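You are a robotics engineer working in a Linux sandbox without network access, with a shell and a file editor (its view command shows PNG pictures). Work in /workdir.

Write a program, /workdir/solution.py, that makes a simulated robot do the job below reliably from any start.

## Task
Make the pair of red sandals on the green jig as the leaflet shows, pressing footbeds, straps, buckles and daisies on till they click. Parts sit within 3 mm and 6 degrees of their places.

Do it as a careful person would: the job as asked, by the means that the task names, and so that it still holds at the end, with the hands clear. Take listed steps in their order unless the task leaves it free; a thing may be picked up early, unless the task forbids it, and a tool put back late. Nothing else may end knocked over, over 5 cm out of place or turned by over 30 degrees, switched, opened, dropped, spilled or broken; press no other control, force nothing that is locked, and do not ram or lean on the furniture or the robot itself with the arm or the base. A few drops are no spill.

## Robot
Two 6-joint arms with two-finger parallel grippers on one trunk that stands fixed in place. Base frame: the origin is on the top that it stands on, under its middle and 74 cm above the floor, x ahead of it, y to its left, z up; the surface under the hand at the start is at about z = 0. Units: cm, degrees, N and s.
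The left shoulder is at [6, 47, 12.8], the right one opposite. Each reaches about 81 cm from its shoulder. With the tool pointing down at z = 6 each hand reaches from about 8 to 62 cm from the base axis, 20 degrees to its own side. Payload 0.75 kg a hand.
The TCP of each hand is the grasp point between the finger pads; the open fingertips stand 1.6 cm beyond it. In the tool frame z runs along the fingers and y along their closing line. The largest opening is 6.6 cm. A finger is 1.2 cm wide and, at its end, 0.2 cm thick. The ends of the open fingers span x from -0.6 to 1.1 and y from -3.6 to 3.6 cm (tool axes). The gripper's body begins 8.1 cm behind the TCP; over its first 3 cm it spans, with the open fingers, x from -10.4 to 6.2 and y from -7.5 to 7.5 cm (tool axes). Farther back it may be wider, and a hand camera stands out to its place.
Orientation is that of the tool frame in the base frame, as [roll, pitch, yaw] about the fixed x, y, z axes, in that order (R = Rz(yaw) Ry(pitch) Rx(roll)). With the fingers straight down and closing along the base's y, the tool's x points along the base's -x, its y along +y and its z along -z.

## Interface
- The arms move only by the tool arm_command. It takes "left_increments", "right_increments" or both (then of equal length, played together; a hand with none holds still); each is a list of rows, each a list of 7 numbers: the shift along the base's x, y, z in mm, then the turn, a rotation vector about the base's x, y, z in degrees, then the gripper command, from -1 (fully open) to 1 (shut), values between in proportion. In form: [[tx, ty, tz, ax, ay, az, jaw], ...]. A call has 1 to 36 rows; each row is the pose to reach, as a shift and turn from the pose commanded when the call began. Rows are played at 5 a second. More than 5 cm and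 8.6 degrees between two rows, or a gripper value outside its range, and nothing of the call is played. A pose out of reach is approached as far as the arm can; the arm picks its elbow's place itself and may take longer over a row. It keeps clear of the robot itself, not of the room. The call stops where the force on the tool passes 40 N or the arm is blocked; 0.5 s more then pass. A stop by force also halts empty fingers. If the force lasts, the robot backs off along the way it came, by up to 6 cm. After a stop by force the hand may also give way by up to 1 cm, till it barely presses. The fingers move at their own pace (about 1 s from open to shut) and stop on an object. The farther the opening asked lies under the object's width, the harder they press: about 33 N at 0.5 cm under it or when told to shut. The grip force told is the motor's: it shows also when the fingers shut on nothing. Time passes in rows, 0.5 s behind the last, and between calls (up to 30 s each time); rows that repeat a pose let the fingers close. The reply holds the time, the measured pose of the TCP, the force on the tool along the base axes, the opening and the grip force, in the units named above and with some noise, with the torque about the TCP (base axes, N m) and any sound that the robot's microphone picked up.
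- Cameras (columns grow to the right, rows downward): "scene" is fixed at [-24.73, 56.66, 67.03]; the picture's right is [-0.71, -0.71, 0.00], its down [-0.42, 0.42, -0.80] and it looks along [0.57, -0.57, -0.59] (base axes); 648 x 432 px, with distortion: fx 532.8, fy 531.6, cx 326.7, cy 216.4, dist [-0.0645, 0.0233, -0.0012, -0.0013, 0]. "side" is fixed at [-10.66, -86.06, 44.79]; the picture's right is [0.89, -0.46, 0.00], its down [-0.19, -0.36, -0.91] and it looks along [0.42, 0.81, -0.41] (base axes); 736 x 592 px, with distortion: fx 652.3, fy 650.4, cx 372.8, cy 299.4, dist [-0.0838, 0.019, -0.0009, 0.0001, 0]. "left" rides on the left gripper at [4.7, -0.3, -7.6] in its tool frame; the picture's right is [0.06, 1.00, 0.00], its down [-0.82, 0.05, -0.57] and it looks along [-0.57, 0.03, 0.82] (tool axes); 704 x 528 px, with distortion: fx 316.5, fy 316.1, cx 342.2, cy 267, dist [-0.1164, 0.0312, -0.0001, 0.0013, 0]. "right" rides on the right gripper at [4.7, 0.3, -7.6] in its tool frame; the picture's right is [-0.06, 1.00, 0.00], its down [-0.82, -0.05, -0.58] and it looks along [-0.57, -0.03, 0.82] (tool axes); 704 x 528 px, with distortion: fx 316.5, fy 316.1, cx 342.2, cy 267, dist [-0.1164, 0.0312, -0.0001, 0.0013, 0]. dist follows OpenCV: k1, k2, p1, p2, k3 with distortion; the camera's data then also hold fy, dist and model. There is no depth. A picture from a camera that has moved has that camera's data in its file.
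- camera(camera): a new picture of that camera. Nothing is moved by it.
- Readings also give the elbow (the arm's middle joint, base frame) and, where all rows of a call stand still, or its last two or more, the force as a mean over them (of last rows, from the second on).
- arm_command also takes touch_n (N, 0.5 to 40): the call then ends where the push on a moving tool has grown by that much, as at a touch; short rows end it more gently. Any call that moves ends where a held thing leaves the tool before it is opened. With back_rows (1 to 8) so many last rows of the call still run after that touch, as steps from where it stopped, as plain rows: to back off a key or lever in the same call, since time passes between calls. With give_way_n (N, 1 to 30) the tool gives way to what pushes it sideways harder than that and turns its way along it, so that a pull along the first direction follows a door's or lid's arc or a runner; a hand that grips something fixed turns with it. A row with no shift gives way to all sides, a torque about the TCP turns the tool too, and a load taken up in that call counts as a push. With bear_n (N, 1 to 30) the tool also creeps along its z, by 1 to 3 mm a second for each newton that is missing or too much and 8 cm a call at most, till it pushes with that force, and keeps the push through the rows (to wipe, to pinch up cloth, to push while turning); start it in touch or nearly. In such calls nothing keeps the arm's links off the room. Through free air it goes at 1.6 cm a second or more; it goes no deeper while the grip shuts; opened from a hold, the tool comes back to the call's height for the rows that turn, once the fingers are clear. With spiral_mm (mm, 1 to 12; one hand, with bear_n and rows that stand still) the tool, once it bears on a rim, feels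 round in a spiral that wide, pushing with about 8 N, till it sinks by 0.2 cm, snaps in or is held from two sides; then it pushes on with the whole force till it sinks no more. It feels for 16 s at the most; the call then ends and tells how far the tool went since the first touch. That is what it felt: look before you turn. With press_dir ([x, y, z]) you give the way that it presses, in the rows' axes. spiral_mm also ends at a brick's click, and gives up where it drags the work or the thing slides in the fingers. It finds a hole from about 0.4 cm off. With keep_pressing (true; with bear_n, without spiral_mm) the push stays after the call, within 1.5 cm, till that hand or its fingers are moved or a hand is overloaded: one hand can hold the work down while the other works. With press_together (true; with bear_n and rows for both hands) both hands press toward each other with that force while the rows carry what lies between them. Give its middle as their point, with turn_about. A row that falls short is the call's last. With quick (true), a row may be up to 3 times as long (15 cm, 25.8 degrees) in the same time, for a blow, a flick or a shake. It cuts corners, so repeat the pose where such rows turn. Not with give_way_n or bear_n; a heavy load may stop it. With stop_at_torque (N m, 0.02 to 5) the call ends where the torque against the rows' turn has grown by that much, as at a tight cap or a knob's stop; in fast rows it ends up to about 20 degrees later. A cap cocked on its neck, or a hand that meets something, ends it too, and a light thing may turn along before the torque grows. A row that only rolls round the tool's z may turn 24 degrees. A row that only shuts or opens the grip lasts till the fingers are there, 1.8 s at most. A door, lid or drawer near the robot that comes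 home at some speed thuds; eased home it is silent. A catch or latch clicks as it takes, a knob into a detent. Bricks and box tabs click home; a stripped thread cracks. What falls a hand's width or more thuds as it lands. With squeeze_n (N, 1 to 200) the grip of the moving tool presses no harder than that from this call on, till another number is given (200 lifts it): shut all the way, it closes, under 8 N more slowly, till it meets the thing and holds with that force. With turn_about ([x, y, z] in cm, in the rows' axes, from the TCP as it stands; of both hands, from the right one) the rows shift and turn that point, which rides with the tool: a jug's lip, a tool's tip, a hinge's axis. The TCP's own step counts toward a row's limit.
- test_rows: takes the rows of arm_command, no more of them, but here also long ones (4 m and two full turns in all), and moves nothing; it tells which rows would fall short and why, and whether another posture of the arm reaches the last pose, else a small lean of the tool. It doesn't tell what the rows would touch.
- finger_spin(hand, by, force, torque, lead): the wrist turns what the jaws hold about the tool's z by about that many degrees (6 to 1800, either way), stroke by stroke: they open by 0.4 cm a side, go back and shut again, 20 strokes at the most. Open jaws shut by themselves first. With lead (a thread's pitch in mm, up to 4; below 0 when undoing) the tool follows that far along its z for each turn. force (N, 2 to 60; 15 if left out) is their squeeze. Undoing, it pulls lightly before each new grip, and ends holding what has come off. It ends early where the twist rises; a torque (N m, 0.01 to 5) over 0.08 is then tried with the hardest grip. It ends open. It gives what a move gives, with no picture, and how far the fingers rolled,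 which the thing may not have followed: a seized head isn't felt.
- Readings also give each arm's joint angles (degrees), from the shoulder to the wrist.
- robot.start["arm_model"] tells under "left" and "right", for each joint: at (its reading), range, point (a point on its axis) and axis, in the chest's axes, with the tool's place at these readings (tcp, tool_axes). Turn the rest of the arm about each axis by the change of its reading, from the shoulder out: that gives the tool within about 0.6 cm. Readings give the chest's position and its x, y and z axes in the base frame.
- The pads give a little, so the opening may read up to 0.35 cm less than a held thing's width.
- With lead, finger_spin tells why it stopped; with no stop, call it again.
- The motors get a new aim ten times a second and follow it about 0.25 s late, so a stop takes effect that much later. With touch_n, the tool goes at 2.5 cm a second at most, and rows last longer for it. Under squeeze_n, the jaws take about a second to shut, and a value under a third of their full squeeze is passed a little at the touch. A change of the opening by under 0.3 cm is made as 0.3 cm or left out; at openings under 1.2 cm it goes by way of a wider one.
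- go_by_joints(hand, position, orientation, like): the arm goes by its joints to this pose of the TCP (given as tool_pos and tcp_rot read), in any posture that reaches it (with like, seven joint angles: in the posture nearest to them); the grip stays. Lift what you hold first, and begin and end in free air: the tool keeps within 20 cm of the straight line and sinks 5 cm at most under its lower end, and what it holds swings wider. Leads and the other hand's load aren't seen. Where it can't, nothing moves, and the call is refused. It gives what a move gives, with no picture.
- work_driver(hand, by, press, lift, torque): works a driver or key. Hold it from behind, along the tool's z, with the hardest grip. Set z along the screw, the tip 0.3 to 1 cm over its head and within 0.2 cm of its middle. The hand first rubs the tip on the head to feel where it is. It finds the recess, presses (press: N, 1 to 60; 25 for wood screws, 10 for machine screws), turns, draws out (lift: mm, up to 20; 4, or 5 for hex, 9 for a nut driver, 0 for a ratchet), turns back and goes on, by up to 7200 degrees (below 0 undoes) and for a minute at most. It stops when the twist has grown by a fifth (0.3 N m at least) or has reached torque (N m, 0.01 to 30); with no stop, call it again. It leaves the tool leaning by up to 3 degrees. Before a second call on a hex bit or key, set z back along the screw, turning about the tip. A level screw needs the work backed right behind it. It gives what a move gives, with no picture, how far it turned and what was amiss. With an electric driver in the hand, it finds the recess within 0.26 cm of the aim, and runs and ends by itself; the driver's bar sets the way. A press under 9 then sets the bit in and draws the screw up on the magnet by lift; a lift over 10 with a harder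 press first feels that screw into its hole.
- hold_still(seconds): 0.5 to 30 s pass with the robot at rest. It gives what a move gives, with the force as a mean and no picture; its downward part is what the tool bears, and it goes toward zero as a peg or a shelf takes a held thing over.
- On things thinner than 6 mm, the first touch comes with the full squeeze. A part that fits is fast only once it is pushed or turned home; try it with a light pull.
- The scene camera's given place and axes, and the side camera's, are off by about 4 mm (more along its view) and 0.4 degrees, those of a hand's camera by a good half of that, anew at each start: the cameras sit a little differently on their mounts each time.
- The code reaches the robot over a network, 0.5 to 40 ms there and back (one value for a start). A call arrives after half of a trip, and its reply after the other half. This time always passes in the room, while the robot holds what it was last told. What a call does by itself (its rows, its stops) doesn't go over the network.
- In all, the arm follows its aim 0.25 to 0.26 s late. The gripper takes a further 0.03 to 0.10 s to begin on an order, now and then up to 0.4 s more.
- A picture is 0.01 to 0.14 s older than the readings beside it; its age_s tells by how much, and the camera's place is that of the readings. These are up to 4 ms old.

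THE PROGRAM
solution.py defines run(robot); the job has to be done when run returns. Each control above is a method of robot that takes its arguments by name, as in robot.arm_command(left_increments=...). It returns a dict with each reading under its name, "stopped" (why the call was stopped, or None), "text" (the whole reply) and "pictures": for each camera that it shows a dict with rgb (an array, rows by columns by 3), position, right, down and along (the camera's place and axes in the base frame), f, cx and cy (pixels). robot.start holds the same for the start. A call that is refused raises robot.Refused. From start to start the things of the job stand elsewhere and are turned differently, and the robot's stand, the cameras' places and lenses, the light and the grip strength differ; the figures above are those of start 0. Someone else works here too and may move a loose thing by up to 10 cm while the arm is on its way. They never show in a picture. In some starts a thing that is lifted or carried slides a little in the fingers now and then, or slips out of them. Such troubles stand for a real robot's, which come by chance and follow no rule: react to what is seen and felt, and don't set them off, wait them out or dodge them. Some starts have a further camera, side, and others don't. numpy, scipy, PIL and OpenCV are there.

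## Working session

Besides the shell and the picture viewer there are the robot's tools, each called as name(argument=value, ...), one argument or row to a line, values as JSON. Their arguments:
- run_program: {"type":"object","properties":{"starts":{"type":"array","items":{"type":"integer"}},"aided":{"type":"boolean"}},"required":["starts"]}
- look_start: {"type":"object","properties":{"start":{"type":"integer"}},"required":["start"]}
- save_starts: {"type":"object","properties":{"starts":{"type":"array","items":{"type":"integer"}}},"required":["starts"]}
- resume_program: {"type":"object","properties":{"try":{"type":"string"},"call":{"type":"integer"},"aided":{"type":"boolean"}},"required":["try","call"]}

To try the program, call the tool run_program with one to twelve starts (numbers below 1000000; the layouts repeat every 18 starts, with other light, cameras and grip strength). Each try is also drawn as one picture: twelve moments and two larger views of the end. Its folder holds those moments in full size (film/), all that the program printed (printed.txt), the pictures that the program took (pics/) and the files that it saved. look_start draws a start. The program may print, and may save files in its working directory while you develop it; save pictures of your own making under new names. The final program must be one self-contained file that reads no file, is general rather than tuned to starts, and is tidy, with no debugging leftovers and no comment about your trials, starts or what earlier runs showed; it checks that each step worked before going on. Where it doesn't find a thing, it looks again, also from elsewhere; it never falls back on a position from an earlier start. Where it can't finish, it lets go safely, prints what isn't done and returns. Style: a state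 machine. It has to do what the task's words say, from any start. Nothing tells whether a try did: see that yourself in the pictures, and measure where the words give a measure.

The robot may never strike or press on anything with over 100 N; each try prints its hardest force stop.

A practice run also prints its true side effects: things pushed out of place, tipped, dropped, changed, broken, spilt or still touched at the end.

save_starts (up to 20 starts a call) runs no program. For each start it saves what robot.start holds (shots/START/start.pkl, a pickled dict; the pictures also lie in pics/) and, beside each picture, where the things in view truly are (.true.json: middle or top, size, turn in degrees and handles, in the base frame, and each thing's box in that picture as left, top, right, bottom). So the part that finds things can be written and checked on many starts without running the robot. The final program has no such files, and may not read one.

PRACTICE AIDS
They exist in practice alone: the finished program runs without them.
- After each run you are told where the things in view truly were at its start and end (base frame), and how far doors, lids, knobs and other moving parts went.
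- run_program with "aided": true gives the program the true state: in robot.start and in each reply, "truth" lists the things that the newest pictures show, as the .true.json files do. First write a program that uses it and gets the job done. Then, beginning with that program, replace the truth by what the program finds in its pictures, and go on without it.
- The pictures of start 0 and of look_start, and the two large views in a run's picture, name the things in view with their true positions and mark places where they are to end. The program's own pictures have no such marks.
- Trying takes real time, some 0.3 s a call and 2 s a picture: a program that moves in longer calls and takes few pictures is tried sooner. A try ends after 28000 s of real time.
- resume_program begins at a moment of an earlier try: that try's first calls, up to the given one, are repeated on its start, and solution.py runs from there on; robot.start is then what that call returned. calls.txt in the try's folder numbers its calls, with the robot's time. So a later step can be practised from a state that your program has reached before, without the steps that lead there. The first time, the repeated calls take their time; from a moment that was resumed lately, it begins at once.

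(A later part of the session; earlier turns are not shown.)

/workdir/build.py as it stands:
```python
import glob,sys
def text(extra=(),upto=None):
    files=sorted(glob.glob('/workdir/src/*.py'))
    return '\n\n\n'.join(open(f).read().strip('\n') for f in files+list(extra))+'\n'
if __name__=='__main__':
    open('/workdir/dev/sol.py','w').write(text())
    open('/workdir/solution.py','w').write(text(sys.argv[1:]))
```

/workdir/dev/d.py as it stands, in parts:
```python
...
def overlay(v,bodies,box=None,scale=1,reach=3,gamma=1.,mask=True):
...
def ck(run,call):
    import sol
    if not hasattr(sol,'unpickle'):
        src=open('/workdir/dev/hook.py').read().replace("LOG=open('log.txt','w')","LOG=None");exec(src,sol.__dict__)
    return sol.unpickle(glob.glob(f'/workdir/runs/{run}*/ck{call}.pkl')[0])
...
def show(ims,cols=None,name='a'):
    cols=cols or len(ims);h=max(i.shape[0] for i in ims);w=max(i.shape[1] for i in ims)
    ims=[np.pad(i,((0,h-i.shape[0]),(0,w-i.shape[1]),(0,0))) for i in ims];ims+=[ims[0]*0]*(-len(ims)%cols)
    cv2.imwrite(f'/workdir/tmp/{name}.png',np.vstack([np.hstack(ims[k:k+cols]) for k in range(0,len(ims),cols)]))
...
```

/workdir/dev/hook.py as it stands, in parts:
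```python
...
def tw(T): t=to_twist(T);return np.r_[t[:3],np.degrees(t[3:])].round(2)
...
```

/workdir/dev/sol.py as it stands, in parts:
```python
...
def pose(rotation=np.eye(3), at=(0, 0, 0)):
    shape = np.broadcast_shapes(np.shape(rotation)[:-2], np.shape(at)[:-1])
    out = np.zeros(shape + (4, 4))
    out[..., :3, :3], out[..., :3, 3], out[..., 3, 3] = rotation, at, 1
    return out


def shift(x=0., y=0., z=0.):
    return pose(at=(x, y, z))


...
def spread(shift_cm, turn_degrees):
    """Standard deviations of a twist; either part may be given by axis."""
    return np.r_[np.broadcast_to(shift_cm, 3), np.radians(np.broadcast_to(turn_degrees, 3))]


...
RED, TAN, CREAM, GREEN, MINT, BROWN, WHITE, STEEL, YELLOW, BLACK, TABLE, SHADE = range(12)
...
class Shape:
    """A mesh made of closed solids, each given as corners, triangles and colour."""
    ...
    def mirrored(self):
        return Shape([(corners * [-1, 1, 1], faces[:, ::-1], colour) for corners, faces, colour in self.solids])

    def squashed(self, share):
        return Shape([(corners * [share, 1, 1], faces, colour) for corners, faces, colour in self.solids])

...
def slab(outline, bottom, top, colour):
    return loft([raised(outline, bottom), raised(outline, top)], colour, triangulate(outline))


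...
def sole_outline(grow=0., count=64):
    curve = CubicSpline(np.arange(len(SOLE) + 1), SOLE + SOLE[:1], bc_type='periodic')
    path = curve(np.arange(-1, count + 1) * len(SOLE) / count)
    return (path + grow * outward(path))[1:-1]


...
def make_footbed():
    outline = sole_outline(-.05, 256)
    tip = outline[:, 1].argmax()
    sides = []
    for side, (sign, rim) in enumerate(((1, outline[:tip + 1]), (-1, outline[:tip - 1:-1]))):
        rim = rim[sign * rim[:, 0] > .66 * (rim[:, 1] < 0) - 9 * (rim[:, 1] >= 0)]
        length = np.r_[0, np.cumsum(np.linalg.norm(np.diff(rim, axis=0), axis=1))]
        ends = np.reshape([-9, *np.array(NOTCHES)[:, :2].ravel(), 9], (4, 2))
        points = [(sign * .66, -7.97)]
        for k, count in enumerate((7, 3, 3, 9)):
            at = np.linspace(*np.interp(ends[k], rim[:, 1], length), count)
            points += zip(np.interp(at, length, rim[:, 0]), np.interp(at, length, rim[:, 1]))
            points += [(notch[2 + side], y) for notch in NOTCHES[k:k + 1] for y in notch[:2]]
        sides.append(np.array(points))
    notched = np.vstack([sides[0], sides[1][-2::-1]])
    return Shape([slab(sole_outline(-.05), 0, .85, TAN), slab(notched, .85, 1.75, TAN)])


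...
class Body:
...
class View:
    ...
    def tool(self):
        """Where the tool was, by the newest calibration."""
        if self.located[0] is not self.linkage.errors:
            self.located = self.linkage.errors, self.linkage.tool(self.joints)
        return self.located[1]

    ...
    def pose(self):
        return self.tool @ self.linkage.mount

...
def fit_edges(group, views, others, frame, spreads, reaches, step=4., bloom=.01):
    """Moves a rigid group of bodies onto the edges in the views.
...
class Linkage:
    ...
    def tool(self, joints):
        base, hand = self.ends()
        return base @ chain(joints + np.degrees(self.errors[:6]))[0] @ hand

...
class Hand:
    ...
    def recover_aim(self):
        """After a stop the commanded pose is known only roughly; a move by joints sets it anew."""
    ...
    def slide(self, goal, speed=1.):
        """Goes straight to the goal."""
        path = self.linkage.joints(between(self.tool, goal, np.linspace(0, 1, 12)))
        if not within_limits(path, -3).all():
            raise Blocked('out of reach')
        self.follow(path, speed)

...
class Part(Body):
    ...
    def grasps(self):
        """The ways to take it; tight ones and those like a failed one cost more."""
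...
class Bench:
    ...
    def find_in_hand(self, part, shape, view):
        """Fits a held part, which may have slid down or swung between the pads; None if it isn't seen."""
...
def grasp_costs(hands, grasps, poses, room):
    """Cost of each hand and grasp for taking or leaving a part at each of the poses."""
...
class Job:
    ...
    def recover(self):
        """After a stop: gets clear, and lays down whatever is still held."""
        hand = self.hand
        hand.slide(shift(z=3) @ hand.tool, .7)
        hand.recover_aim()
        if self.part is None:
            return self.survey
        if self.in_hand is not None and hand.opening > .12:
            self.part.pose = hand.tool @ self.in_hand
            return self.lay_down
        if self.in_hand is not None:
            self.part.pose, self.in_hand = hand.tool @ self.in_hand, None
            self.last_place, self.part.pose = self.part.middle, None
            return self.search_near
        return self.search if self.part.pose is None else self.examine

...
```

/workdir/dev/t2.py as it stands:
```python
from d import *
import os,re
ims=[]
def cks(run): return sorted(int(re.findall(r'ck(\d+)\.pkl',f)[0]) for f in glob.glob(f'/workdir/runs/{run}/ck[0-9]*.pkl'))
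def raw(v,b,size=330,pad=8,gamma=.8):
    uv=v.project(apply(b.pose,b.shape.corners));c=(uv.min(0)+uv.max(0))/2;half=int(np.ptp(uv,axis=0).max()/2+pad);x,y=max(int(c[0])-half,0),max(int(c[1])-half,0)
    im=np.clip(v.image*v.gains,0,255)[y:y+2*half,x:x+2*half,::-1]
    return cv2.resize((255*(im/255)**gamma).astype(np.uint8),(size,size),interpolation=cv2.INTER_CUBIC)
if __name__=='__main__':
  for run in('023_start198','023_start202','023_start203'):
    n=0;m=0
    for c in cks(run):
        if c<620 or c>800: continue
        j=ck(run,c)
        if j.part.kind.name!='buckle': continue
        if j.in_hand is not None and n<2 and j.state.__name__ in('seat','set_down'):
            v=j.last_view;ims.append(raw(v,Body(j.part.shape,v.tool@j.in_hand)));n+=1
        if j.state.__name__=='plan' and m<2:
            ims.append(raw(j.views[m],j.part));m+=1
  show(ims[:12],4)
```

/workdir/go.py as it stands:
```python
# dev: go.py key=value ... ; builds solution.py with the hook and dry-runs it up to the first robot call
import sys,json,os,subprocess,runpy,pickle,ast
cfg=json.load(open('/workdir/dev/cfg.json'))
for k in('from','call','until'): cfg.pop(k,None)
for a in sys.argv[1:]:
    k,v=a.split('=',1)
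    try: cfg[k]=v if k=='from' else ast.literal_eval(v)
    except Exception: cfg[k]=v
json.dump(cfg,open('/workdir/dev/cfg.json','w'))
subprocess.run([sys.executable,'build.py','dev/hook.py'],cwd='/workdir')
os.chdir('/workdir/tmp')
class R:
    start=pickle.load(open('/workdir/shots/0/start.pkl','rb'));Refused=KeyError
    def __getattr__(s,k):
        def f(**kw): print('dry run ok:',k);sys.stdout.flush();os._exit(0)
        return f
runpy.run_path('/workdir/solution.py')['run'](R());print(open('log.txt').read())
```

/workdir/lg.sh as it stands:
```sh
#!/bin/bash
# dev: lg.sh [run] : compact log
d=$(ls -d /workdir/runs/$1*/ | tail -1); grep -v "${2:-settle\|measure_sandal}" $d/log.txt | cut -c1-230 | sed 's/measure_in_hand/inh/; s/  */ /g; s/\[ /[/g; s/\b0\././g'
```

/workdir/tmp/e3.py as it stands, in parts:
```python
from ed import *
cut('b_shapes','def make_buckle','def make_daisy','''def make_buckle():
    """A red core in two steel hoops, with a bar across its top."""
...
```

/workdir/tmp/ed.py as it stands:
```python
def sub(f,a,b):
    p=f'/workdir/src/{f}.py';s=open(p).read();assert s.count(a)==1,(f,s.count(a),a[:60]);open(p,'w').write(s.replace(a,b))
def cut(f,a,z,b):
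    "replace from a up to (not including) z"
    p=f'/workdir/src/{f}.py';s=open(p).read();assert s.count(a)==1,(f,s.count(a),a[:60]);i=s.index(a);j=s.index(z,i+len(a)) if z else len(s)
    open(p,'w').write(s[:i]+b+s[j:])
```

```bash
cd /workdir/tmp; cat > e1.py <<'E'
from ed import *
sub('b_shapes',"    return Shape([slab(sole_outline(-.05), 0, .85, TAN), slab(notched, .85, 1.75, TAN)])",
"    return Shape([slab(sole_outline(-.07), 0, .85, SHADE), slab(notched, .85, 1.71, SHADE),\n                  slab(notched, 1.71, 1.75, TAN)])")
sub('b_shapes',"    outline = sole_outline(-.05, 256)","    \"\"\"Its upper layer has notches for the straps.\"\"\"\n    outline = sole_outline(-.07, 256)")
sub('k_job',"""        hand.slide(shift(z=3) @ hand.tool, .7)
        hand.recover_aim()""","""        with contextlib.suppress(Blocked):
            hand.slide(shift(z=3) @ hand.tool, .7)
        hand.recover_aim()""")
E
python e1.py; cd ..; cp dev/sol.py tmp/sol_old.py; python build.py; cd dev; cat > fb4.py <<'E'
from fb2 import *
import importlib.util
oldshape=Shape([slab(sole_outline(-.05), 0, .85, TAN), slab(notched, .85, 1.75, TAN)])
class B(Bench):
    def __init__(s,o): s.o=o
    bodies=property(lambda s:s.o)
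for rec in D:
    tag,run,c,side,P0,views,others,o=rec
    if tag!='held': continue
    out=[]
    for sh in(oldshape,FOOTBED.shape):
        p=Part(FOOTBED,side);p.shape=sh if side>0 else sh.mirrored();p.pose=P0
        j=ck(run,c);p.pose=views[0].tool@j.in_hand
        s=p.shape.squashed(np.clip(o/j.step.grasp.width,.92,1))
        seen=B(bodies(others)).find_in_hand(p,s,views[0])
        if seen is None: out.append('none');continue
        f=fit_edges([Body(s,seen)],views,bodies(others),seen,spread(.01,.01),(2,),bloom=.7)
        out.append(f'{f.share:.2f} {tw(invert(views[0].tool)@seen@j.step.grasp.tool)}')
    print(run[-3:],c,o,*out)
E
python fb4.py
```

```text
205 189 4.96 0.80 [ 0.03  0.   -0.01 -0.82 -0.21 -0.15] 0.75 [ 0.04  0.01  0.01 -0.46 -0.25 -0.22]
205 312 4.56 0.58 [ 0.03 -0.25  0.08  0.99 -1.14 -0.62] 0.63 [ 0.01 -0.3  -0.07  0.49 -0.31 -0.85]
207 185 4.93 0.68 [-0.02 -0.05  0.1  -1.69 -1.44  0.61] 0.77 [-0.06 -0.02  0.07 -0.19 -1.16  0.5 ]
207 233 4.9 0.74 [ 0.04  0.03  0.02  0.46 -0.52 -0.48] 0.80 [ 0.03  0.01  0.   -0.22 -0.42 -0.45]
208 185 4.99 0.75 [ 0.11  0.05  0.09  0.31 -0.48  0.18] 0.71 [ 0.15  0.05  0.07  0.3  -0.57  0.17]
208 236 4.93 0.76 [-0.1   0.01  0.01  0.67 -0.22  0.16] 0.82 [-0.1  -0.   -0.01  0.06 -0.17  0.21]
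209 257 4.95 0.78 [ 0.14  0.03 -0.03 -0.13 -0.86  0.24] 0.74 [ 0.14  0.05 -0.03  0.43 -0.8   0.13]
209 305 4.91 0.78 [ 0.08  0.03  0.04  0.74 -0.46 -0.58] 0.84 [ 0.05  0.02  0.02  0.42 -0.36 -0.55]
211 178 4.97 0.78 [ 0.06  0.02 -0.07 -0.42 -0.46 -0.14] 0.80 [ 0.09  0.03 -0.08 -0.26 -0.57 -0.15]
211 232 4.95 0.81 [-0.06  0.02  0.02  0.85 -0.69 -0.07] 0.82 [-0.06  0.01  0.    0.28 -0.63 -0.03]
212 190 4.89 0.66 [-0.03 -0.02  0.02 -0.04 -0.29  0.26] 0.74 [-0.01 -0.02  0.01 -0.01 -0.28  0.31]
212 246 4.89 0.59 [0.1  0.02 0.11 0.26 0.19 0.03] 0.60 [0.11 0.03 0.11 0.78 0.13 0.1 ]
213 187 4.97 0.69 [ 0.11  0.04  0.06  0.22 -0.69 -0.1 ] 0.65 [ 0.13  0.05  0.04  0.78 -0.7  -0.21]
213 236 4.91 0.75 [-0.01  0.02  0.05  0.87 -0.37 -0.2 ] 0.77 [-0.03  0.01  0.02  0.08 -0.19 -0.13]
214 186 4.95 0.74 [ 0.06  0.04  0.13  0.31 -0.58  0.12] 0.78 [ 0.06  0.04  0.1   0.19 -0.46  0.08]
214 242 4.91 0.52 [-0.05 -0.    0.05 -0.83 -0.35 -0.05] 0.50 [-0.04 -0.02  0.02 -1.24 -0.41  0.24]
215 192 4.95 0.69 [ 0.    0.04  0.03  0.27 -0.52  0.08] 0.69 [-0.    0.05  0.03  0.46 -0.51  0.02]
215 243 4.95 0.68 [-0.   -0.06  0.06 -1.8  -1.19 -0.25] 0.63 [-0.04 -0.07  0.05 -2.46 -1.01 -0.19]
205 184 4.93 0.77 [-0.18  0.04  0.08  0.21  4.63  0.16] 0.73 [-0.19  0.04  0.06  0.13  4.67  0.17]
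206 188 4.97 0.74 [ 0.04  0.01  0.04 -0.94 -0.17  0.34] 0.72 [ 0.1   0.02  0.04 -0.79 -0.37  0.31]
206 238 4.98 0.76 [ 0.12 -0.07  0.05 -0.73 -0.49 -0.11] 0.76 [ 0.16 -0.07  0.03 -0.97 -0.6  -0.05]
210 183 4.39 0.76 [ 0.08  0.01  0.41  0.45  0.8  -0.43] 0.72 [ 0.08  0.01  0.41  0.5   0.8  -0.44]
210 293 4.65 0.71 [-0.24  0.02  0.44  0.31  1.76  0.13] 0.66 [-0.23  0.03  0.43  0.67  1.74 -0.12]
213 185 4.97 0.71 [ 0.11  0.05  0.1   0.3  -0.54  0.26] 0.69 [ 0.13  0.06  0.08  0.79 -0.54  0.17]
213 234 4.93 0.76 [-0.03  0.03  0.03  1.42 -0.29 -0.22] 0.80 [-0.05  0.02  0.01  0.48 -0.18 -0.15]
```

```bash
cd /workdir/dev; cat > t6.py <<'E'
from t2 import *
ims=[]
for run,c in(('027_start214',242),('027_start212',246),('027_start215',243),('028_start210',183)):
    j=ck(run,c);p=j.part;b=j.bench;v=j.last_view
    p.pose=v.tool@j.in_hand;p.shape=p.shape.squashed(np.clip(j.hand.opening/j.step.grasp.width,.92,1))
    ims.append(overlay(v,b.bodies,None,.85,4,.8))
show(ims,2)
E
python t6.py
```

```text
(no output)
```

View /workdir/tmp/a.png

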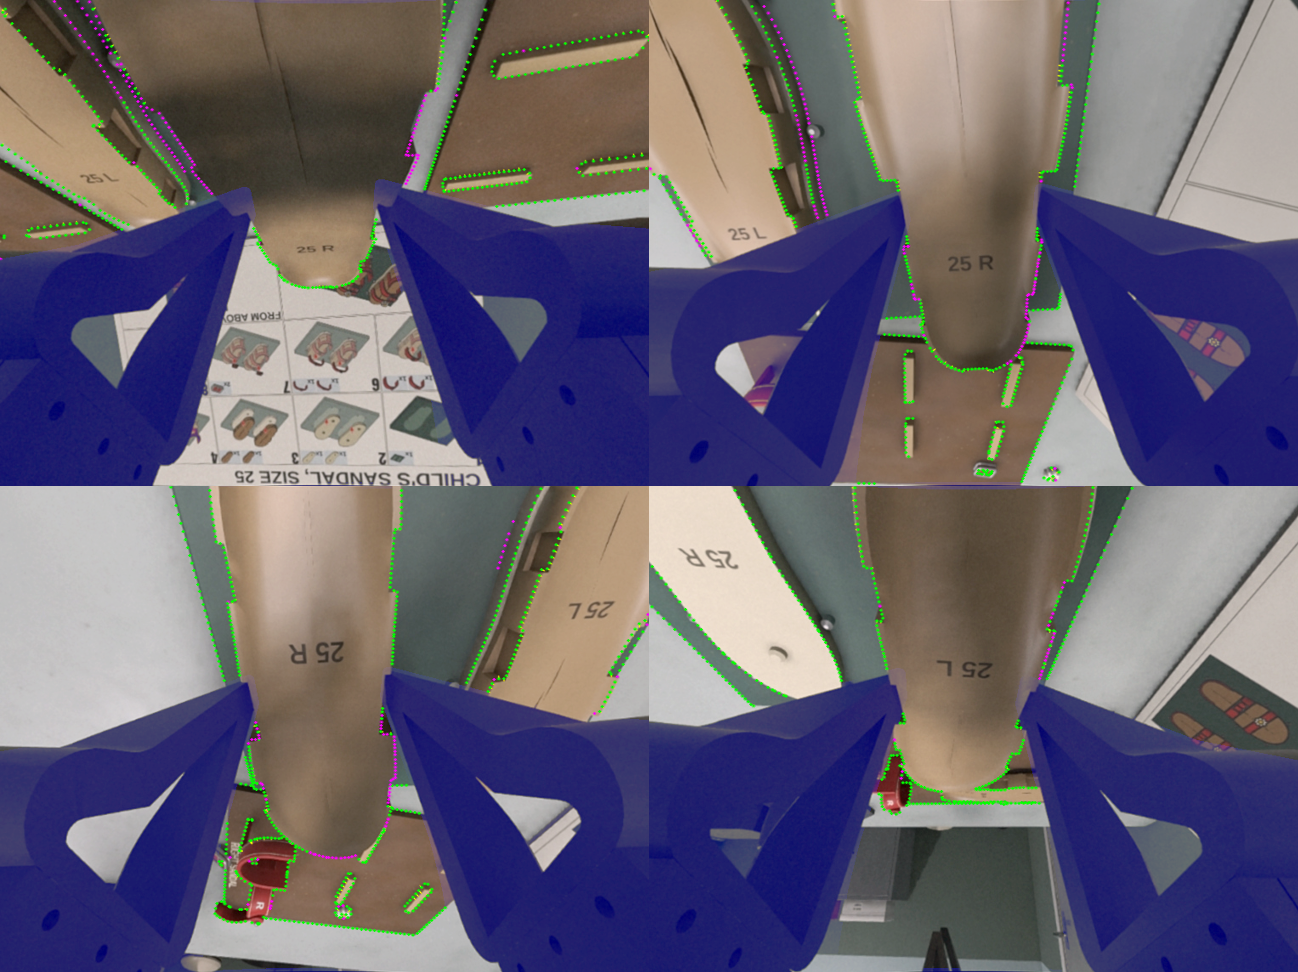

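```bash
cd /workdir; grep -H MOVED runs/*/log.txt | cut -c6-140 | awk '!s[$1]++' | head -30; python go.py
```

```text
025_start205/log.txt:   MOVED 670 left child outsole [35.7, 5.4, 2.6] [35.7, 5.6, 3.1]
028_start204/log.txt:   MOVED 510 heel strap [26.2, -24.0, 3.1] [25.3, 15.4, 3.1]
dry run ok: go_by_joints
```

run_program(
  starts=[204,205,210,214,216,217],
  aided=true,
)

```text
start 204: the program ran to its end; ended at 1376 s after 912 calls; force stops 0; side effects: none; picture: runs/029_start204/film.png
truly, at the start (base frame, cm): sandal jig middle [35.5, -5.0, 1.3], turned -90.0 degrees; left child outsole middle [40.0, 12.1, 2.3], turned -93.0 degrees; right child outsole middle [40.2, -24.0, 2.3], turned -90.0 degrees; left child footbed middle [39.2, 24.6, 2.4], turned -92.0 degrees; heel strap middle [24.8, 15.5, 3.1], turned -92.0 degrees; left instep strap middle [27.2, 24.0, 1.9], turned -112.0 degrees; buckle middle [47.0, 31.1, 1.2], turned 27.0 degrees; left toe strap middle [25.8, 32.8, 2.9], turned -92.0 degrees; daisy button middle [47.1, 36.1, 1.0], turned -29.0 degrees; right child footbed middle [39.0, -33.0, 2.4], turned 101.0 degrees; heel strap middle [26.2, -24.0, 3.1], turned -90.0 degrees; right instep strap middle [25.0, -32.2, 1.9], turned -56.0 degrees; buckle middle [33.5, -42.0, 1.2], turned -90.0 degrees; right toe strap middle [20.1, -41.9, 1.3], turned 178.0 degrees; daisy button middle [48.9, -44.0, 1.3], turned -103.0 degrees; left sandal board middle [35.0, 23.6, 0.8], turned -92.0 degrees
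truly, at the end (base frame, cm): sandal jig middle [35.4, -5.0, 1.3], turned -90.0 degrees; left child outsole middle [35.6, 0.5, 2.6], turned -89.0 degrees; right child outsole middle [35.6, -10.5, 2.6], turned -91.0 degrees; left child footbed middle [35.6, 0.5, 3.7], turned -89.0 degrees; heel strap middle [29.5, 0.5, 5.7], turned -89.0 degrees; left instep strap middle [35.1, 0.6, 6.1], turned -89.0 degrees; buckle middle [35.1, 0.9, 8.7], turned 90.0 degrees; left toe strap middle [39.2, 0.5, 5.6], turned -90.0 degrees; daisy button middle [39.2, 0.8, 7.7], turned 91.0 degrees; right child footbed middle [35.6, -10.5, 3.7], turned -91.0 degrees; heel strap middle [29.5, -10.5, 5.7], turned -91.0 degrees; right instep strap middle [35.1, -10.6, 6.1], turned -91.0 degrees; buckle middle [35.1, -10.9, 8.7], turned 91.0 degrees; right toe strap middle [39.2, -10.5, 5.5], turned -91.0 degrees; daisy button middle [39.2, -10.8, 7.7], turned -46.0 degrees; right sandal board middle [36.0, -32.5, 0.8], turned -90.0 degrees
right heel strap: it is not where it was
left daisy: it has shifted in the fingers
Both sandals are made.

start 205: the program ran to its end; ended at 1366 s after 899 calls; force stops 0; side effects: none; picture: runs/029_start205/film.png
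truly, at the start (base frame, cm): sandal jig middle [35.4, 0.0, 1.3], turned -90.0 degrees; left child outsole middle [40.2, 17.9, 2.3], turned -89.0 degrees; right child outsole middle [40.2, -19.0, 2.3], turned -90.0 degrees; left child footbed middle [40.0, 27.6, 2.4], turned -89.0 degrees; heel strap middle [26.2, 17.7, 3.1], turned -89.0 degrees; left instep strap middle [25.9, 24.7, 1.9], turned 53.0 degrees; buckle middle [43.7, 34.2, 1.2], turned 134.0 degrees; left toe strap middle [22.3, 34.3, 1.5], turned 172.0 degrees; daisy button middle [40.7, 39.7, 0.9], turned 14.0 degrees; right child footbed middle [40.2, -28.7, 2.4], turned -90.0 degrees; heel strap middle [23.3, -16.7, 2.7], turned 66.0 degrees; right instep strap middle [26.5, -27.5, 3.4], turned -90.0 degrees; buckle middle [41.1, -36.1, 1.2], turned 19.0 degrees; right toe strap middle [16.8, -32.3, 0.8], turned 76.0 degrees; daisy button middle [51.2, -35.5, 1.0], turned 85.0 degrees; right sandal board middle [36.0, -27.5, 0.8], turned -90.0 degrees
truly, at the end (base frame, cm): sandal jig middle [35.4, 0.0, 1.3], turned -90.0 degrees; left child outsole middle [35.7, 5.5, 2.6], turned -89.0 degrees; right child outsole middle [35.7, -5.6, 2.6], turned -90.0 degrees; left child footbed middle [35.7, 5.5, 3.7], turned -89.0 degrees; heel strap middle [29.6, 5.4, 5.7], turned -89.0 degrees; left instep strap middle [35.2, 5.6, 6.1], turned -89.0 degrees; buckle middle [35.2, 5.9, 8.7], turned -90.0 degrees; left toe strap middle [39.3, 5.5, 5.6], turned -89.0 degrees; daisy button middle [39.3, 5.8, 7.7], turned 136.0 degrees; right child footbed middle [35.7, -5.6, 3.7], turned -90.0 degrees; heel strap middle [29.6, -5.6, 5.7], turned -90.0 degrees; right instep strap middle [35.2, -5.7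, 6.1], turned -89.0 degrees; buckle middle [35.2, -6.0, 8.7], turned -88.0 degrees; right toe strap middle [39.3, -5.5, 5.5], turned -89.0 degrees; daisy button middle [39.3, -5.8, 7.7], turned -137.0 degrees; right sandal board middle [36.0, -27.5, 0.8], turned -90.0 degrees
right daisy: it is not seen in the fingers
right daisy: it has shifted in the fingers
Both sandals are made.

start 210: the program ran to its end; ended at 371 s after 223 calls; force stops 0; side effects: none; picture: runs/029_start210/film.png
truly, at the start (base frame, cm): sandal jig middle [31.8, -6.2, 1.3], turned 173.0 degrees; left child outsole middle [40.2, 14.0, 2.3], turned -90.0 degrees; right child outsole middle [40.2, -24.0, 2.3], turned -90.0 degrees; left child footbed middle [40.2, 23.7, 2.4], turned -90.0 degrees; heel strap middle [26.7, 9.5, 2.9], turned -109.0 degrees; left instep strap middle [26.5, 22.5, 3.4], turned -90.0 degrees; buckle middle [22.5, 34.9, 1.2], turned 104.0 degrees; left toe strap middle [28.0, 31.9, 1.6], turned -33.0 degrees; daisy button middle [22.5, 25.8, 1.3], turned -47.0 degrees; right child footbed middle [40.2, -33.7, 2.4], turned -90.0 degrees; heel strap middle [26.2, -24.0, 3.1], turned -90.0 degrees; right instep strap middle [26.5, -32.5, 3.4], turned -90.0 degrees; buckle middle [41.0, -42.2, 1.2], turned -46.0 degrees; right toe strap middle [6.8, -32.2, 0.8], turned -124.0 degrees; daisy button middle [22.4, -45.7, 0.9], turned -65.0 degrees; right sandal board middle [36.0, -32.5, 0.8], turned -90.0 degrees
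truly, at the end (base frame, cm): sandal jig middle [31.8, -6.2, 1.3], turned 173.0 degrees; left child outsole middle [27.9, 27.1, 3.1], turned -73.0 degrees; right child outsole middle [40.2, -24.0, 2.3], turned -90.0 degrees; left child footbed middle [40.2, 23.7, 2.4], turned -90.0 degrees; heel strap middle [26.7, 9.5, 2.9], turned -109.0 degrees; left instep strap middle [26.7, 20.7, 3.4], turned -88.0 degrees; buckle middle [22.5, 34.9, 1.2], turned 104.0 degrees; left toe strap middle [28.8, 33.3, 1.6], turned -31.0 degrees; daisy button middle [22.2, 26.4, 1.6], turned -44.0 degrees; right child footbed middle [40.2, -33.7, 2.4], turned -90.0 degrees; heel strap middle [26.2, -24.0, 3.1], turned -90.0 degrees; right instep strap middle [26.5, -32.5, 3.4], turned -90.0 degrees; buckle middle [41.0, -42.2, 1.2], turned -46.0 degrees; right toe strap middle [6.8, -32.2, 0.8], turned -124.0 degrees; daisy button middle [22.4, -45.7, 0.9], turned -65.0 degrees; right sandal board middle [36.0, -32.5, 0.8], turned -90.0 degrees
left outsole: stopped in row 8 (left hand): the held thing left the tool; the commanded pose is now the measured one
left outsole: no way to take it
left outsole: no way to take it
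left outsole: no way to take it
left outsole: no way to take it
left outsole: no way to take it
left outsole: no way to take it
left outsole: no way to take it
left outsole: no way to take it
left outsole: no way to take it
left outsole: no way to take it
left outsole: no way to take it
left outsole: no way to take it
left outsole: no way to take it
left outsole: no way to take it
left outsole: no way to take it
left outsole: no way to take it
Not done: left outsole, right outsole, left footbed, right footbed, left heel strap, right heel strap, left instep strap, right instep strap, left toe strap, right toe strap, left buckle, right buckle, left daisy, right daisy

start 214: the program ran to its end; ended at 2113 s after 1518 calls; force stops 0; side effects: none; picture: runs/029_start214/film.png
truly, at the start (base frame, cm): sandal jig middle [34.3, 1.4, 1.3], turned 85.0 degrees; left child outsole middle [40.2, 19.0, 2.3], turned -90.0 degrees; right child outsole middle [40.2, -19.0, 2.3], turned -90.0 degrees; left child footbed middle [40.2, 28.7, 2.4], turned -90.0 degrees; heel strap middle [24.8, 19.4, 3.1], turned -1.0 degrees; left instep strap middle [26.5, 27.5, 3.4], turned -90.0 degrees; buckle middle [38.2, 37.3, 1.2], turned -92.0 degrees; left toe strap middle [22.7, 34.3, 1.6], turned -86.0 degrees; daisy button middle [44.3, 38.7, 1.3], turned 114.0 degrees; right child footbed middle [40.2, -28.7, 2.4], turned -90.0 degrees; heel strap middle [25.4, -16.6, 2.9], turned -43.0 degrees; right instep strap middle [26.5, -27.5, 3.4], turned -90.0 degrees; buckle middle [47.0, -39.8, 1.2], turned 44.0 degrees; right toe strap middle [22.5, -38.3, 1.5], turned -165.0 degrees; daisy button middle [22.6, -24.2, 1.3], turned 35.0 degrees; right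 sandal board middle [36.0, -27.5, 0.8], turned -90.0 degrees
truly, at the end (base frame, cm): sandal jig middle [34.4, 1.4, 1.3], turned 85.0 degrees; left child outsole middle [33.6, -4.1, 2.6], turned 84.0 degrees; right child outsole middle [34.7, 6.9, 2.6], turned 85.0 degrees; left child footbed middle [33.6, -4.1, 3.7], turned 85.0 degrees; heel strap middle [24.8, 19.4, 3.1], turned -1.0 degrees; left instep strap middle [26.5, 27.5, 3.4], turned -90.0 degrees; buckle middle [38.2, 37.3, 1.2], turned -92.0 degrees; left toe strap middle [22.7, 34.3, 1.6], turned -86.0 degrees; daisy button middle [44.3, 38.7, 1.3], turned 114.0 degrees; right child footbed middle [34.7, 6.9, 3.7], turned 85.0 degrees; heel strap middle [25.4, -16.6, 2.9], turned -43.0 degrees; right instep strap middle [26.5, -27.5, 3.4], turned -90.0 degrees; buckle middle [47.0, -39.8, 1.2], turned 44.0 degrees; right toe strap middle [22.5, -38.3, 1.5], turned -165.0 degrees; daisy button middle [22.6, -24.2, 1.3], turned 35.0 degrees; right sandal board middle [36.0, -27.5, 0.8], turned -90.0 degrees
right footbed: out of reach
right footbed: it has not clicked
right footbed: it has not clicked
right footbed: it has not clicked
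right footbed: it has not clicked
right footbed: it has not clicked
right footbed: it has not clicked
right footbed: it has not clicked
right footbed: it has not clicked
right footbed: it has not clicked
right footbed: it has not clicked
right footbed: it has not clicked
right footbed: it has not clicked
right footbed: it has not clicked
right footbed: it has not clicked
right footbed: it has not clicked
right footbed: it has not clicked
Not done: right footbed, left heel strap, right heel strap, left instep strap, right instep strap, left toe strap, right toe strap, left buckle, right buckle, left daisy, right daisy

start 216: the program ran to its end; ended at 1374 s after 894 calls; force stops 0; side effects: none; picture: runs/029_start216/film.png
truly, at the start (base frame, cm): sandal jig middle [35.4, -5.0, 1.3], turned -90.0 degrees; left child outsole middle [40.2, 14.0, 2.3], turned -90.0 degrees; right child outsole middle [40.2, -24.0, 2.3], turned -90.0 degrees; left child footbed middle [42.2, 24.4, 2.4], turned -78.0 degrees; heel strap middle [25.3, 15.4, 3.1], turned 5.0 degrees; left instep strap middle [27.1, 23.7, 1.9], turned 22.0 degrees; buckle middle [23.2, 10.1, 1.2], turned -27.0 degrees; left toe strap middle [28.6, 35.8, 1.3], turned -175.0 degrees; daisy button middle [40.9, 34.6, 1.3], turned -117.0 degrees; right child footbed middle [40.2, -33.7, 2.4], turned -90.0 degrees; heel strap middle [26.7, -24.7, 3.1], turned 87.0 degrees; right instep strap middle [25.0, -33.0, 1.9], turned 18.0 degrees; buckle middle [45.9, -42.1, 1.2], turned -173.0 degrees; right toe strap middle [21.4, -43.9, 1.3], turned -116.0 degrees; daisy button middle [34.8, -43.0, 1.3], turned 73.0 degrees; right sandal board middle [36.0, -32.5, 0.8], turned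 -90.0 degrees
truly, at the end (base frame, cm): sandal jig middle [35.4, -5.0, 1.3], turned -90.0 degrees; left child outsole middle [35.6, 0.5, 2.6], turned -90.0 degrees; right child outsole middle [35.7, -10.5, 2.6], turned -90.0 degrees; left child footbed middle [35.6, 0.5, 3.7], turned -90.0 degrees; heel strap middle [29.5, 0.5, 5.7], turned -90.0 degrees; left instep strap middle [35.1, 0.6, 6.1], turned -90.0 degrees; buckle middle [35.1, 0.9, 8.7], turned -91.0 degrees; left toe strap middle [39.2, 0.5, 5.6], turned -90.0 degrees; daisy button middle [39.2, 0.8, 7.7], turned -180.0 degrees; right child footbed middle [35.7, -10.5, 3.7], turned -90.0 degrees; heel strap middle [29.5, -10.5, 5.7], turned -90.0 degrees; right instep strap middle [35.1, -10.6, 6.1], turned -90.0 degrees; buckle middle [35.1, -10.9, 8.7], turned 91.0 degrees; right toe strap middle [39.2, -10.5, 5.5], turned -90.0 degrees; daisy button middle [39.2, -10.8, 7.7], turned 91.0 degrees; right sandal board middle [36.0, -32.5, 0.8], turned -90.0 degrees
Both sandals are made.

start 217: the program ran to its end; ended at 1348 s after 887 calls; force stops 0; side effects: none; picture: runs/029_start217/film.png
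truly, at the start (base frame, cm): sandal jig middle [35.4, 0.0, 1.3], turned -90.0 degrees; left child outsole middle [39.9, 20.1, 2.3], turned -90.0 degrees; right child outsole middle [40.2, -19.0, 2.3], turned -90.0 degrees; left child footbed middle [39.9, 29.8, 2.4], turned -90.0 degrees; heel strap middle [25.9, 20.1, 3.1], turned -90.0 degrees; left instep strap middle [26.7, 29.0, 1.9], turned -123.0 degrees; buckle middle [33.2, 38.1, 1.2], turned -90.0 degrees; left toe strap middle [39.7, 37.6, 1.6], turned 83.0 degrees; daisy button middle [22.5, 39.3, 1.3], turned 175.0 degrees; right child footbed middle [37.4, -32.0, 2.3], turned -44.0 degrees; heel strap middle [26.2, -19.0, 3.1], turned -90.0 degrees; right instep strap middle [26.5, -27.5, 3.4], turned -90.0 degrees; right toe strap middle [13.7, -29.3, 0.8], turned 45.0 degrees; daisy button middle [48.2, -38.3, 1.3], turned -48.0 degrees; left sandal board middle [35.7, 28.6, 0.8], turned -90.0 degrees; right sandal board middle [36.0, -27.5, 0.8], turned -90.0 degrees
truly, at the end (base frame, cm): sandal jig middle [35.4, 0.0, 1.3], turned -90.0 degrees; left child outsole middle [35.7, 5.6, 2.6], turned -90.0 degrees; right child outsole middle [35.6, -5.5, 2.6], turned -91.0 degrees; left child footbed middle [35.7, 5.6, 3.7], turned -90.0 degrees; heel strap middle [29.5, 5.6, 5.7], turned -90.0 degrees; left instep strap middle [35.1, 5.6, 6.1], turned -90.0 degrees; buckle middle [35.1, 5.9, 8.7], turned 89.0 degrees; left toe strap middle [39.2, 5.5, 5.6], turned -90.0 degrees; daisy button middle [39.2, 5.8, 7.7], turned -91.0 degrees; right child footbed middle [35.6, -5.5, 3.7], turned -91.0 degrees; heel strap middle [29.5, -5.4, 5.7], turned -91.0 degrees; right instep strap middle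 [35.1, -5.6, 6.1], turned -91.0 degrees; buckle middle [35.1, -5.9, 8.7], turned 90.0 degrees; right toe strap middle [39.2, -5.5, 5.5], turned -91.0 degrees; daisy button middle [39.2, -5.8, 7.7], turned -45.0 degrees; left sandal board middle [35.7, 28.6, 0.8], turned -90.0 degrees
Both sandals are made.
```

```bash
cd /workdir; ./lg.sh 029_start210 | head -30; echo; ./lg.sh 029_start214 | sed -n '28,75p'
```

```text
 survey missing []
[78] examine left outsole
 examine .98 f1.00 true [40.2, 14.0, 2.3] y-90.0 t0 me [39.85 13.94 2.24] y-90 t0
 choose_step left w5.6 tilt 22>22 True
 measure_load .96 [-.11 -.04 -. -.6 -.35 .03] o5.59
 >> 100 stopped in row 8 (left hand): the held thing left the tool; the commanded pose is now the measured one 
!! [100] carry left outsole: Blocked stopped in row 8 (left hand): the held thing left the tool; the commanded pose is now the measured o
 MOVED 105 left instep strap [26.5, 22.5, 3.4] [26.7, 20.7, 3.4]
 MOVED 105 left toe strap [28.0, 31.9, 1.6] [28.8, 33.3, 1.6]
 MOVED 105 daisy button [22.4, -45.7, .9] [22.2, 26.4, 1.6]
[114] examine left outsole
 examine .92 f1.00 true [27.9, 27.1, 3.1] y-73.0 t26 me [27.64 26.89 2.76] y-74 t19
 choose_step False
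!! [120] plan left outsole: Setback no way to take it
[120] examine left outsole
 examine .94 f0.99 true [27.9, 27.1, 3.1] y-73.0 t26 me [27.56 26.98 2.96] y-73 t21
 choose_step False
!! [126] plan left outsole: Setback no way to take it
[126] examine left outsole
 examine .88 f1.00 true [27.9, 27.1, 3.1] y-73.0 t26 me [27.67 26.9 2.69] y-74 t18
 choose_step False
!! [133] plan left outsole: Setback no way to take it
[133] examine left outsole
 examine .90 f1.00 true [27.9, 27.1, 3.1] y-73.0 t26 me [27.61 27.02 2.98] y-74 t23
 choose_step False
!! [139] plan left outsole: Setback no way to take it
[139] examine left outsole
 examine .88 f1.00 true [27.9, 27.1, 3.1] y-73.0 t26 me [27.63 26.9 2.69] y-74 t19
 choose_step False
!! [146] plan left outsole: Setback no way to take it

 examine .97 f0.93 true [40.2, -28.7, 2.4] y-90.0 t0 me [40.54 -28.66 2.35] y-90 t0
 choose_step right w5.46 tilt 30>30 True
 measure_load .82 [-.1 -. .23 -.32 -.24 .04] o4.95
 measure_load .52/.52 [.01 -.02 .13 -1.13 -.61 .52] o4.95
 measure_load .59/.61 [-.02 . .09 -.12 .04 .46] o5.46
 push [.01 .06 .61] 2:6/.56
 measure_load .58/.58 [-.04 .01 .06 .25 -.25 .65] o5.46
 measure_load .62/.62 [.01 . .05 .21 -.54 .53] o5.46
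 measure_load .57/.62 [-.02 .01 .06 .35 -.29 .61] o5.46
 push [.03 .12 .58] 2:6/.56
 measure_load .53/.56 [-.02 .01 .03 .58 -.52 .41] o5.46
 measure_load .61/.62 [-.02 .02 .03 .78 -.49 .36] o5.46
 measure_load .61/.61 [-.01 .02 .02 .97 -.74 .36] o5.46
 push [.06 .03 .52] 2:8/.48
 measure_load .58/.62 [.03 .01 -.04 .58 -1.99 .32] o5.46
 measure_load .62/.63 [-.01 .01 -.03 .68 -1.85 .33] o5.46
 measure_load .59/.59 [.03 .03 -.03 1.13 -2.29 .13] o5.46
 push [.02 .1 .58] 2:5/.47
 measure_load .64/.69 [.03 .02 -.08 .83 -3.86 .22] o5.46
 measure_load .62/.66 [.04 .03 -.09 1.14 -3.86 .08] o5.46
 measure_load .62/.68 [.05 .03 -.09 1.09 -4.47 .25] o5.46
 push [-.01 .11 .67] 2:5/.58
 measure_load .48/.59 [. .03 -.15 .68 -4.08 .74] o5.46
 measure_load .62/.64 [.06 .03 -.11 .96 -4.51 .27] o5.46
 measure_load .61/.63 [.05 .04 -.09 1.38 -4.4 .15] o5.46
 push [.04 .11 .6 ] 2:5/.22
 push [.08 .05 .48] 4:8/.43 7:11/.42 10:15/.40 13:19/.39 16:21/.29 [.17 -.09] SNAP
!! [341] press right footbed: Blocked out of reach
[341] examine right footbed
 examine .97 f0.94 true [34.4, 6.8, 3.7] y84.0 t0 me [34.64 6.89 3.69] y84 t0
 choose_step left w5.46 tilt 0>0 True
 MOVED 360 right child outsole [34.5, 6.9, 2.6] [34.5, 6.6, 3.3]
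 MOVED 362 right child outsole [34.5, 6.6, 3.3] [34.5, 6.6, 7.8]
 measure_load .75 [.09 -.02 -.27 -.51 -.02 .73] o5.42
 measure_load .72 [.09 -.02 -.27 -.37 -.02 .75] o5.42
 measure_load .77 [.09 -. -.27 -.03 .07 .72] o5.42
 push [.05 .01 .11] 2:7/.10
 push [.1 -.01 .1 ] 4:9/.10 7:14/.09 10:17/.08 13:21/.08 16:22/.08 19:26/.07 22:31/.07 25:34/.06 [.07 .01] -
 push [-.01 . .19] 4:12/.08 7:14/.08 10:18/.07 13:19/.07 16:22/.07 19:23/.06 22:29/.05 25:32/.06 [-.03 .01] -
 push [-.02 .04 .16] 4:12/.09 7:15/.10 10:19/.09 13:22/.08 16:24/.08 19:27/.08 22:30/.07 25:36/.06 [.06 .06] -
!! [411] press right footbed: Setback it has not clicked
[411] examine right footbed
 examine .95 f0.96 true [34.6, 6.9, 3.7] y85.0 t0 me [34.89 6.99 3.71] y85 t0
 choose_step left w5.46 tilt 0>0 True
 measure_load .75 [.01 .02 -.16 .25 -.23 .08] o5.46
 measure_load .74 [.01 .02 -.17 .26 -.23 .07] o5.46
 measure_load .72 [.01 .03 -.16 .43 -.21 .09] o5.46
 push [.03 -. .08] 2:8/.02
```

```bash
cd /workdir/dev; cat > t6.py <<'E'
from t2 import *
j=ck('029_start210',120);p=j.part;b=j.bench
ims=[overlay(v,b.bodies,None,.85,4,.8) for v in j.views]
show(ims,2)
print(tw(p.pose))
room=b.room([p]);gs=p.grasps()
for name,room in(('all',b.room([p])),('bare',b.room(b.parts))):
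    c=grasp_costs(j.hands,gs,p.pose[None],room)[0];print(name,np.isfinite(c).sum(1))
for q in b.parts: print(q.name,q.middle)
E
python t6.py
```

```text
[ 27.66  26.63   2.06 -14.06 -14.56 -73.22]
all [0 0]
bare [42  0]
left outsole [27.64 26.89  2.76]
right outsole [ 39.72 -24.26   2.26]
left footbed [39.88 23.62  2.43]
right footbed [ 39.68 -33.98   2.44]
left heel strap [26.28  9.51  2.92]
right heel strap [ 25.65 -24.24   3.11]
left instep strap [26.1  22.5   3.47]
right instep strap [ 25.93 -32.77   3.52]
left toe strap [27.63 31.87  1.56]
right toe strap [  6.14 -32.38   0.7 ]
left buckle [22.13 34.93  1.23]
right buckle [ 40.44 -42.52   1.31]
left daisy [22.12 25.81  1.26]
right daisy [ 21.77 -46.03   0.84]
```

View /workdir/tmp/a.png

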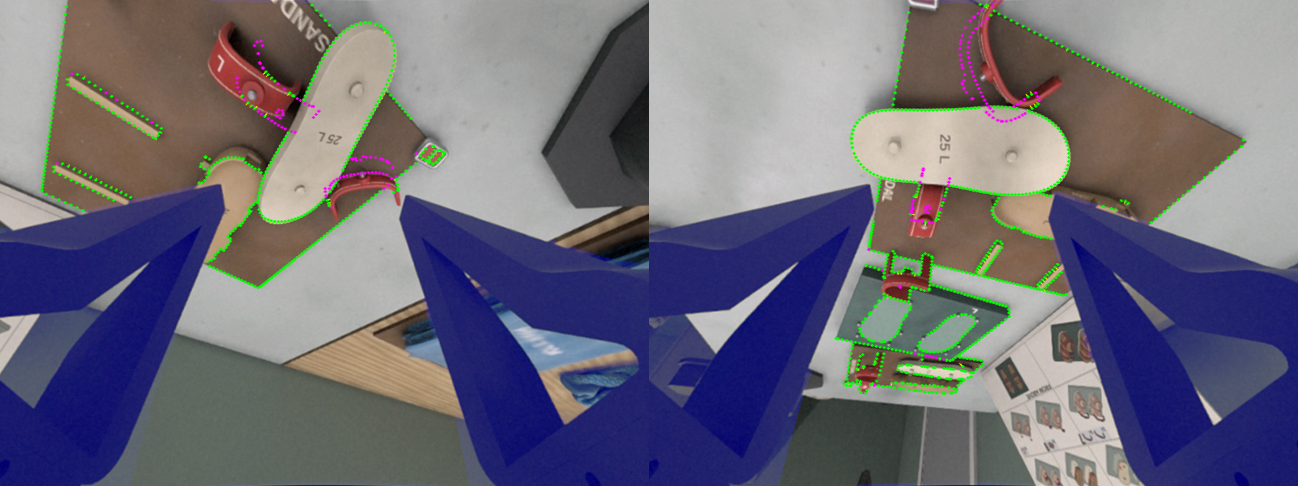

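```bash
cd /workdir; for r in 027 028 029; do for d in runs/${r}_*; do awk '/examine (left|right)/{p=$4} /^   push/{if(p=="footbed")print}' $d/log.txt | head -4 | sed 's/  */ /g; s/\b0\././g' | cut -c1-130; done; done | grep -v ' 2:' | head -32; ./lg.sh 029_start205 | grep -B8 -A14 'not seen in the'
```

```text
 push [ .1 -.01 .3 ] 4:6/.27 7:10/.26 10:12/.24 13:17/.23 16:19/.22 19:21/.13 [ . -.07] SNAP
 push [.13 . .21] 4:11/.19 7:15/.18 10:15/.18 13:17/.17 16:19/.14 19:22/.07 [ .08 -.04] SNAP
 push [.02 .03 .2 ] 4:8/.18 7:12/.17 10:16/.16 13:20/.14 16:21/.07 [.06 . ] SNAP
 push [-.05 .09 .39] 4:6/.19 7:15/.16 10:14/.15 13:19/.14 16:22/.06 [-.22 -.02] SNAP
 push [-.03 -.06 .22] 4:12/.20 7:10/.22 10:16/.20 13:16/.20 16:20/.18 19:24/.07 [.02 .04] SNAP
 push [.15 .08 .71] 4:2/.23 7:14/.19 10:17/.17 13:17/.16 16:21/.11 [-.04 -.21] SNAP
 push [-.07 -.05 .33] 4:6/.20 7:16/.17 10:18/.17 13:19/.17 16:22/.07 [-.07 .04] SNAP
 push [ .09 -.01 .2 ] 4:10/.17 7:15/.15 10:18/.15 13:20/.13 16:19/.06 [.06 . ] SNAP
 push [ .22 -.01 .44] 4:8/.35 7:12/.33 10:14/.31 13:20/.31 16:18/.22 [.15 .07] SNAP
 push [.25 .07 .28] 4:8/.25 7:11/.24 10:14/.23 13:18/.22 16:18/.19 19:22/.12 [.09 .21] SNAP
 push [-.03 .01 .36] 4:6/.20 7:10/.18 10:16/.17 13:18/.15 16:19/.08 [-.09 -.02] SNAP
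 push [-.09 -.13 .23] 4:4/.20 7:10/.18 10:15/.16 13:16/.15 16:20/.08 [-.09 -.04] SNAP
 push [.07 .01 .18] 4:12/.15 7:15/.16 10:16/.15 13:18/.15 16:21/.08 [.05 .07] SNAP
 push [-.02 -.08 .22] 4:8/.17 7:14/.16 10:17/.15 13:18/.13 16:23/.06 [-.03 -.08] SNAP
 push [-.01 .11 .25] 4:7/.21 7:12/.20 10:18/.18 13:19/.18 16:21/.09 [-.07 .05] SNAP
 push [-.02 .05 .22] 4:8/.19 7:12/.18 10:16/.17 13:19/.15 16:22/.06 [-.06 .05] SNAP
 push [-.01 .07 .33] 4:7/.20 7:12/.18 10:15/.17 13:20/.12 16:22/.04 [-.03 .12] SNAP
 push [.08 . .22] 4:7/.20 7:13/.19 10:18/.18 13:21/.16 16:19/.09 [ .1 -.04] SNAP
 push [-.01 -.08 .19] 4:9/.13 7:15/.15 10:18/.13 13:20/.12 16:26/.03 [ .03 -.04] SNAP
 push [-.11 -.08 .27] 4:8/.23 7:12/.20 10:17/.18 13:22/.06 [-.12 -.03] SNAP
 push [.06 .01 .34] 4:8/.33 7:11/.32 10:17/.31 13:22/.29 16:23/.20 [.03 .12] SNAP
 push [ .08 -.04 .18] 4:11/.15 7:18/.13 10:17/.14 13:21/.04 [ .08 -.02] SNAP
 push [.06 .11 .16] 4:6/.12 7:11/.11 10:15/.09 13:18/.07 16:21/.06 19:24/-.01 [.09 .18] SNAP
 push [.09 .02 .19] 4:9/.16 7:14/.14 10:14/.13 13:17/.09 16:20/.01 [.03 .1 ] SNAP
 push [ .06 -.17 .23] 4:7/.20 7:13/.19 10:15/.17 13:21/.15 16:20/.09 [ .04 -.06] SNAP
 measure_load .79 [. .02 .06 .43 2.38 .1 ] o1.8
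 measure_load .74 [.01 .03 .03 .63 2.7 -.11] o1.8
 push [-.03 .06 .15] 4:8/.04 [-.09 .1 ] SNAP
 inspect .91 [-.01 .05 -.12 .52 .75 -.07] sandal [-.05 -.05 .97] true [39.3, 5.8, 7.7] y136.0 t0 me [39.38 5.66 7.76] y1 t0
[790] examine right daisy
 examine .81 f0.88 true [51.2, -35.5, 1.0] y85.0 t90 me [51.09 -35.89 .95] y84 t89
 choose_step right w1.9 tilt 10>22 [13.71 -18.66 1.02]
 not in hand .19/.29
!! [811] pick right daisy: Setback it is not seen in the fingers
[817] examine right daisy
 examine .76 f0.91 true [32.9, -32.7, 1.8] y81.0 t90 me [32.86 -32.95 1.73] y81 t90
 choose_step right w1.9 tilt 37>60 True
 measure_load .54/.81 [.01 -.18 -.09 -5.12 -.67 3.34] o1.86
 measure_load .88 [.02 -.2 -.13 -5.97 -.55 3.98] o1.86
!! [842] carry right daisy: Setback it has shifted in the fingers
 choose_step right w1.9 tilt 61>33 [13.71 -18.66 1.02]
 measure_load .33/.39 [.04 .03 .07 .8 -1.32 -.72] o1.8
[853] examine right daisy
 examine .67 f0.77 true [14.1, -18.6, 1.0] y41.0 t90 me [13.98 -18.73 1.01] y40 t88
 choose_step right w1.9 tilt 51>38 True
 measure_load .71 [.04 -.07 -.01 -1.31 -1.22 2.93] o1.8
 measure_load .86 [.01 -.1 -.02 -1.88 1.14 4.68] o1.8
 measure_load .77 [.04 -.06 .04 -.94 -1.86 2.65] o1.8
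```

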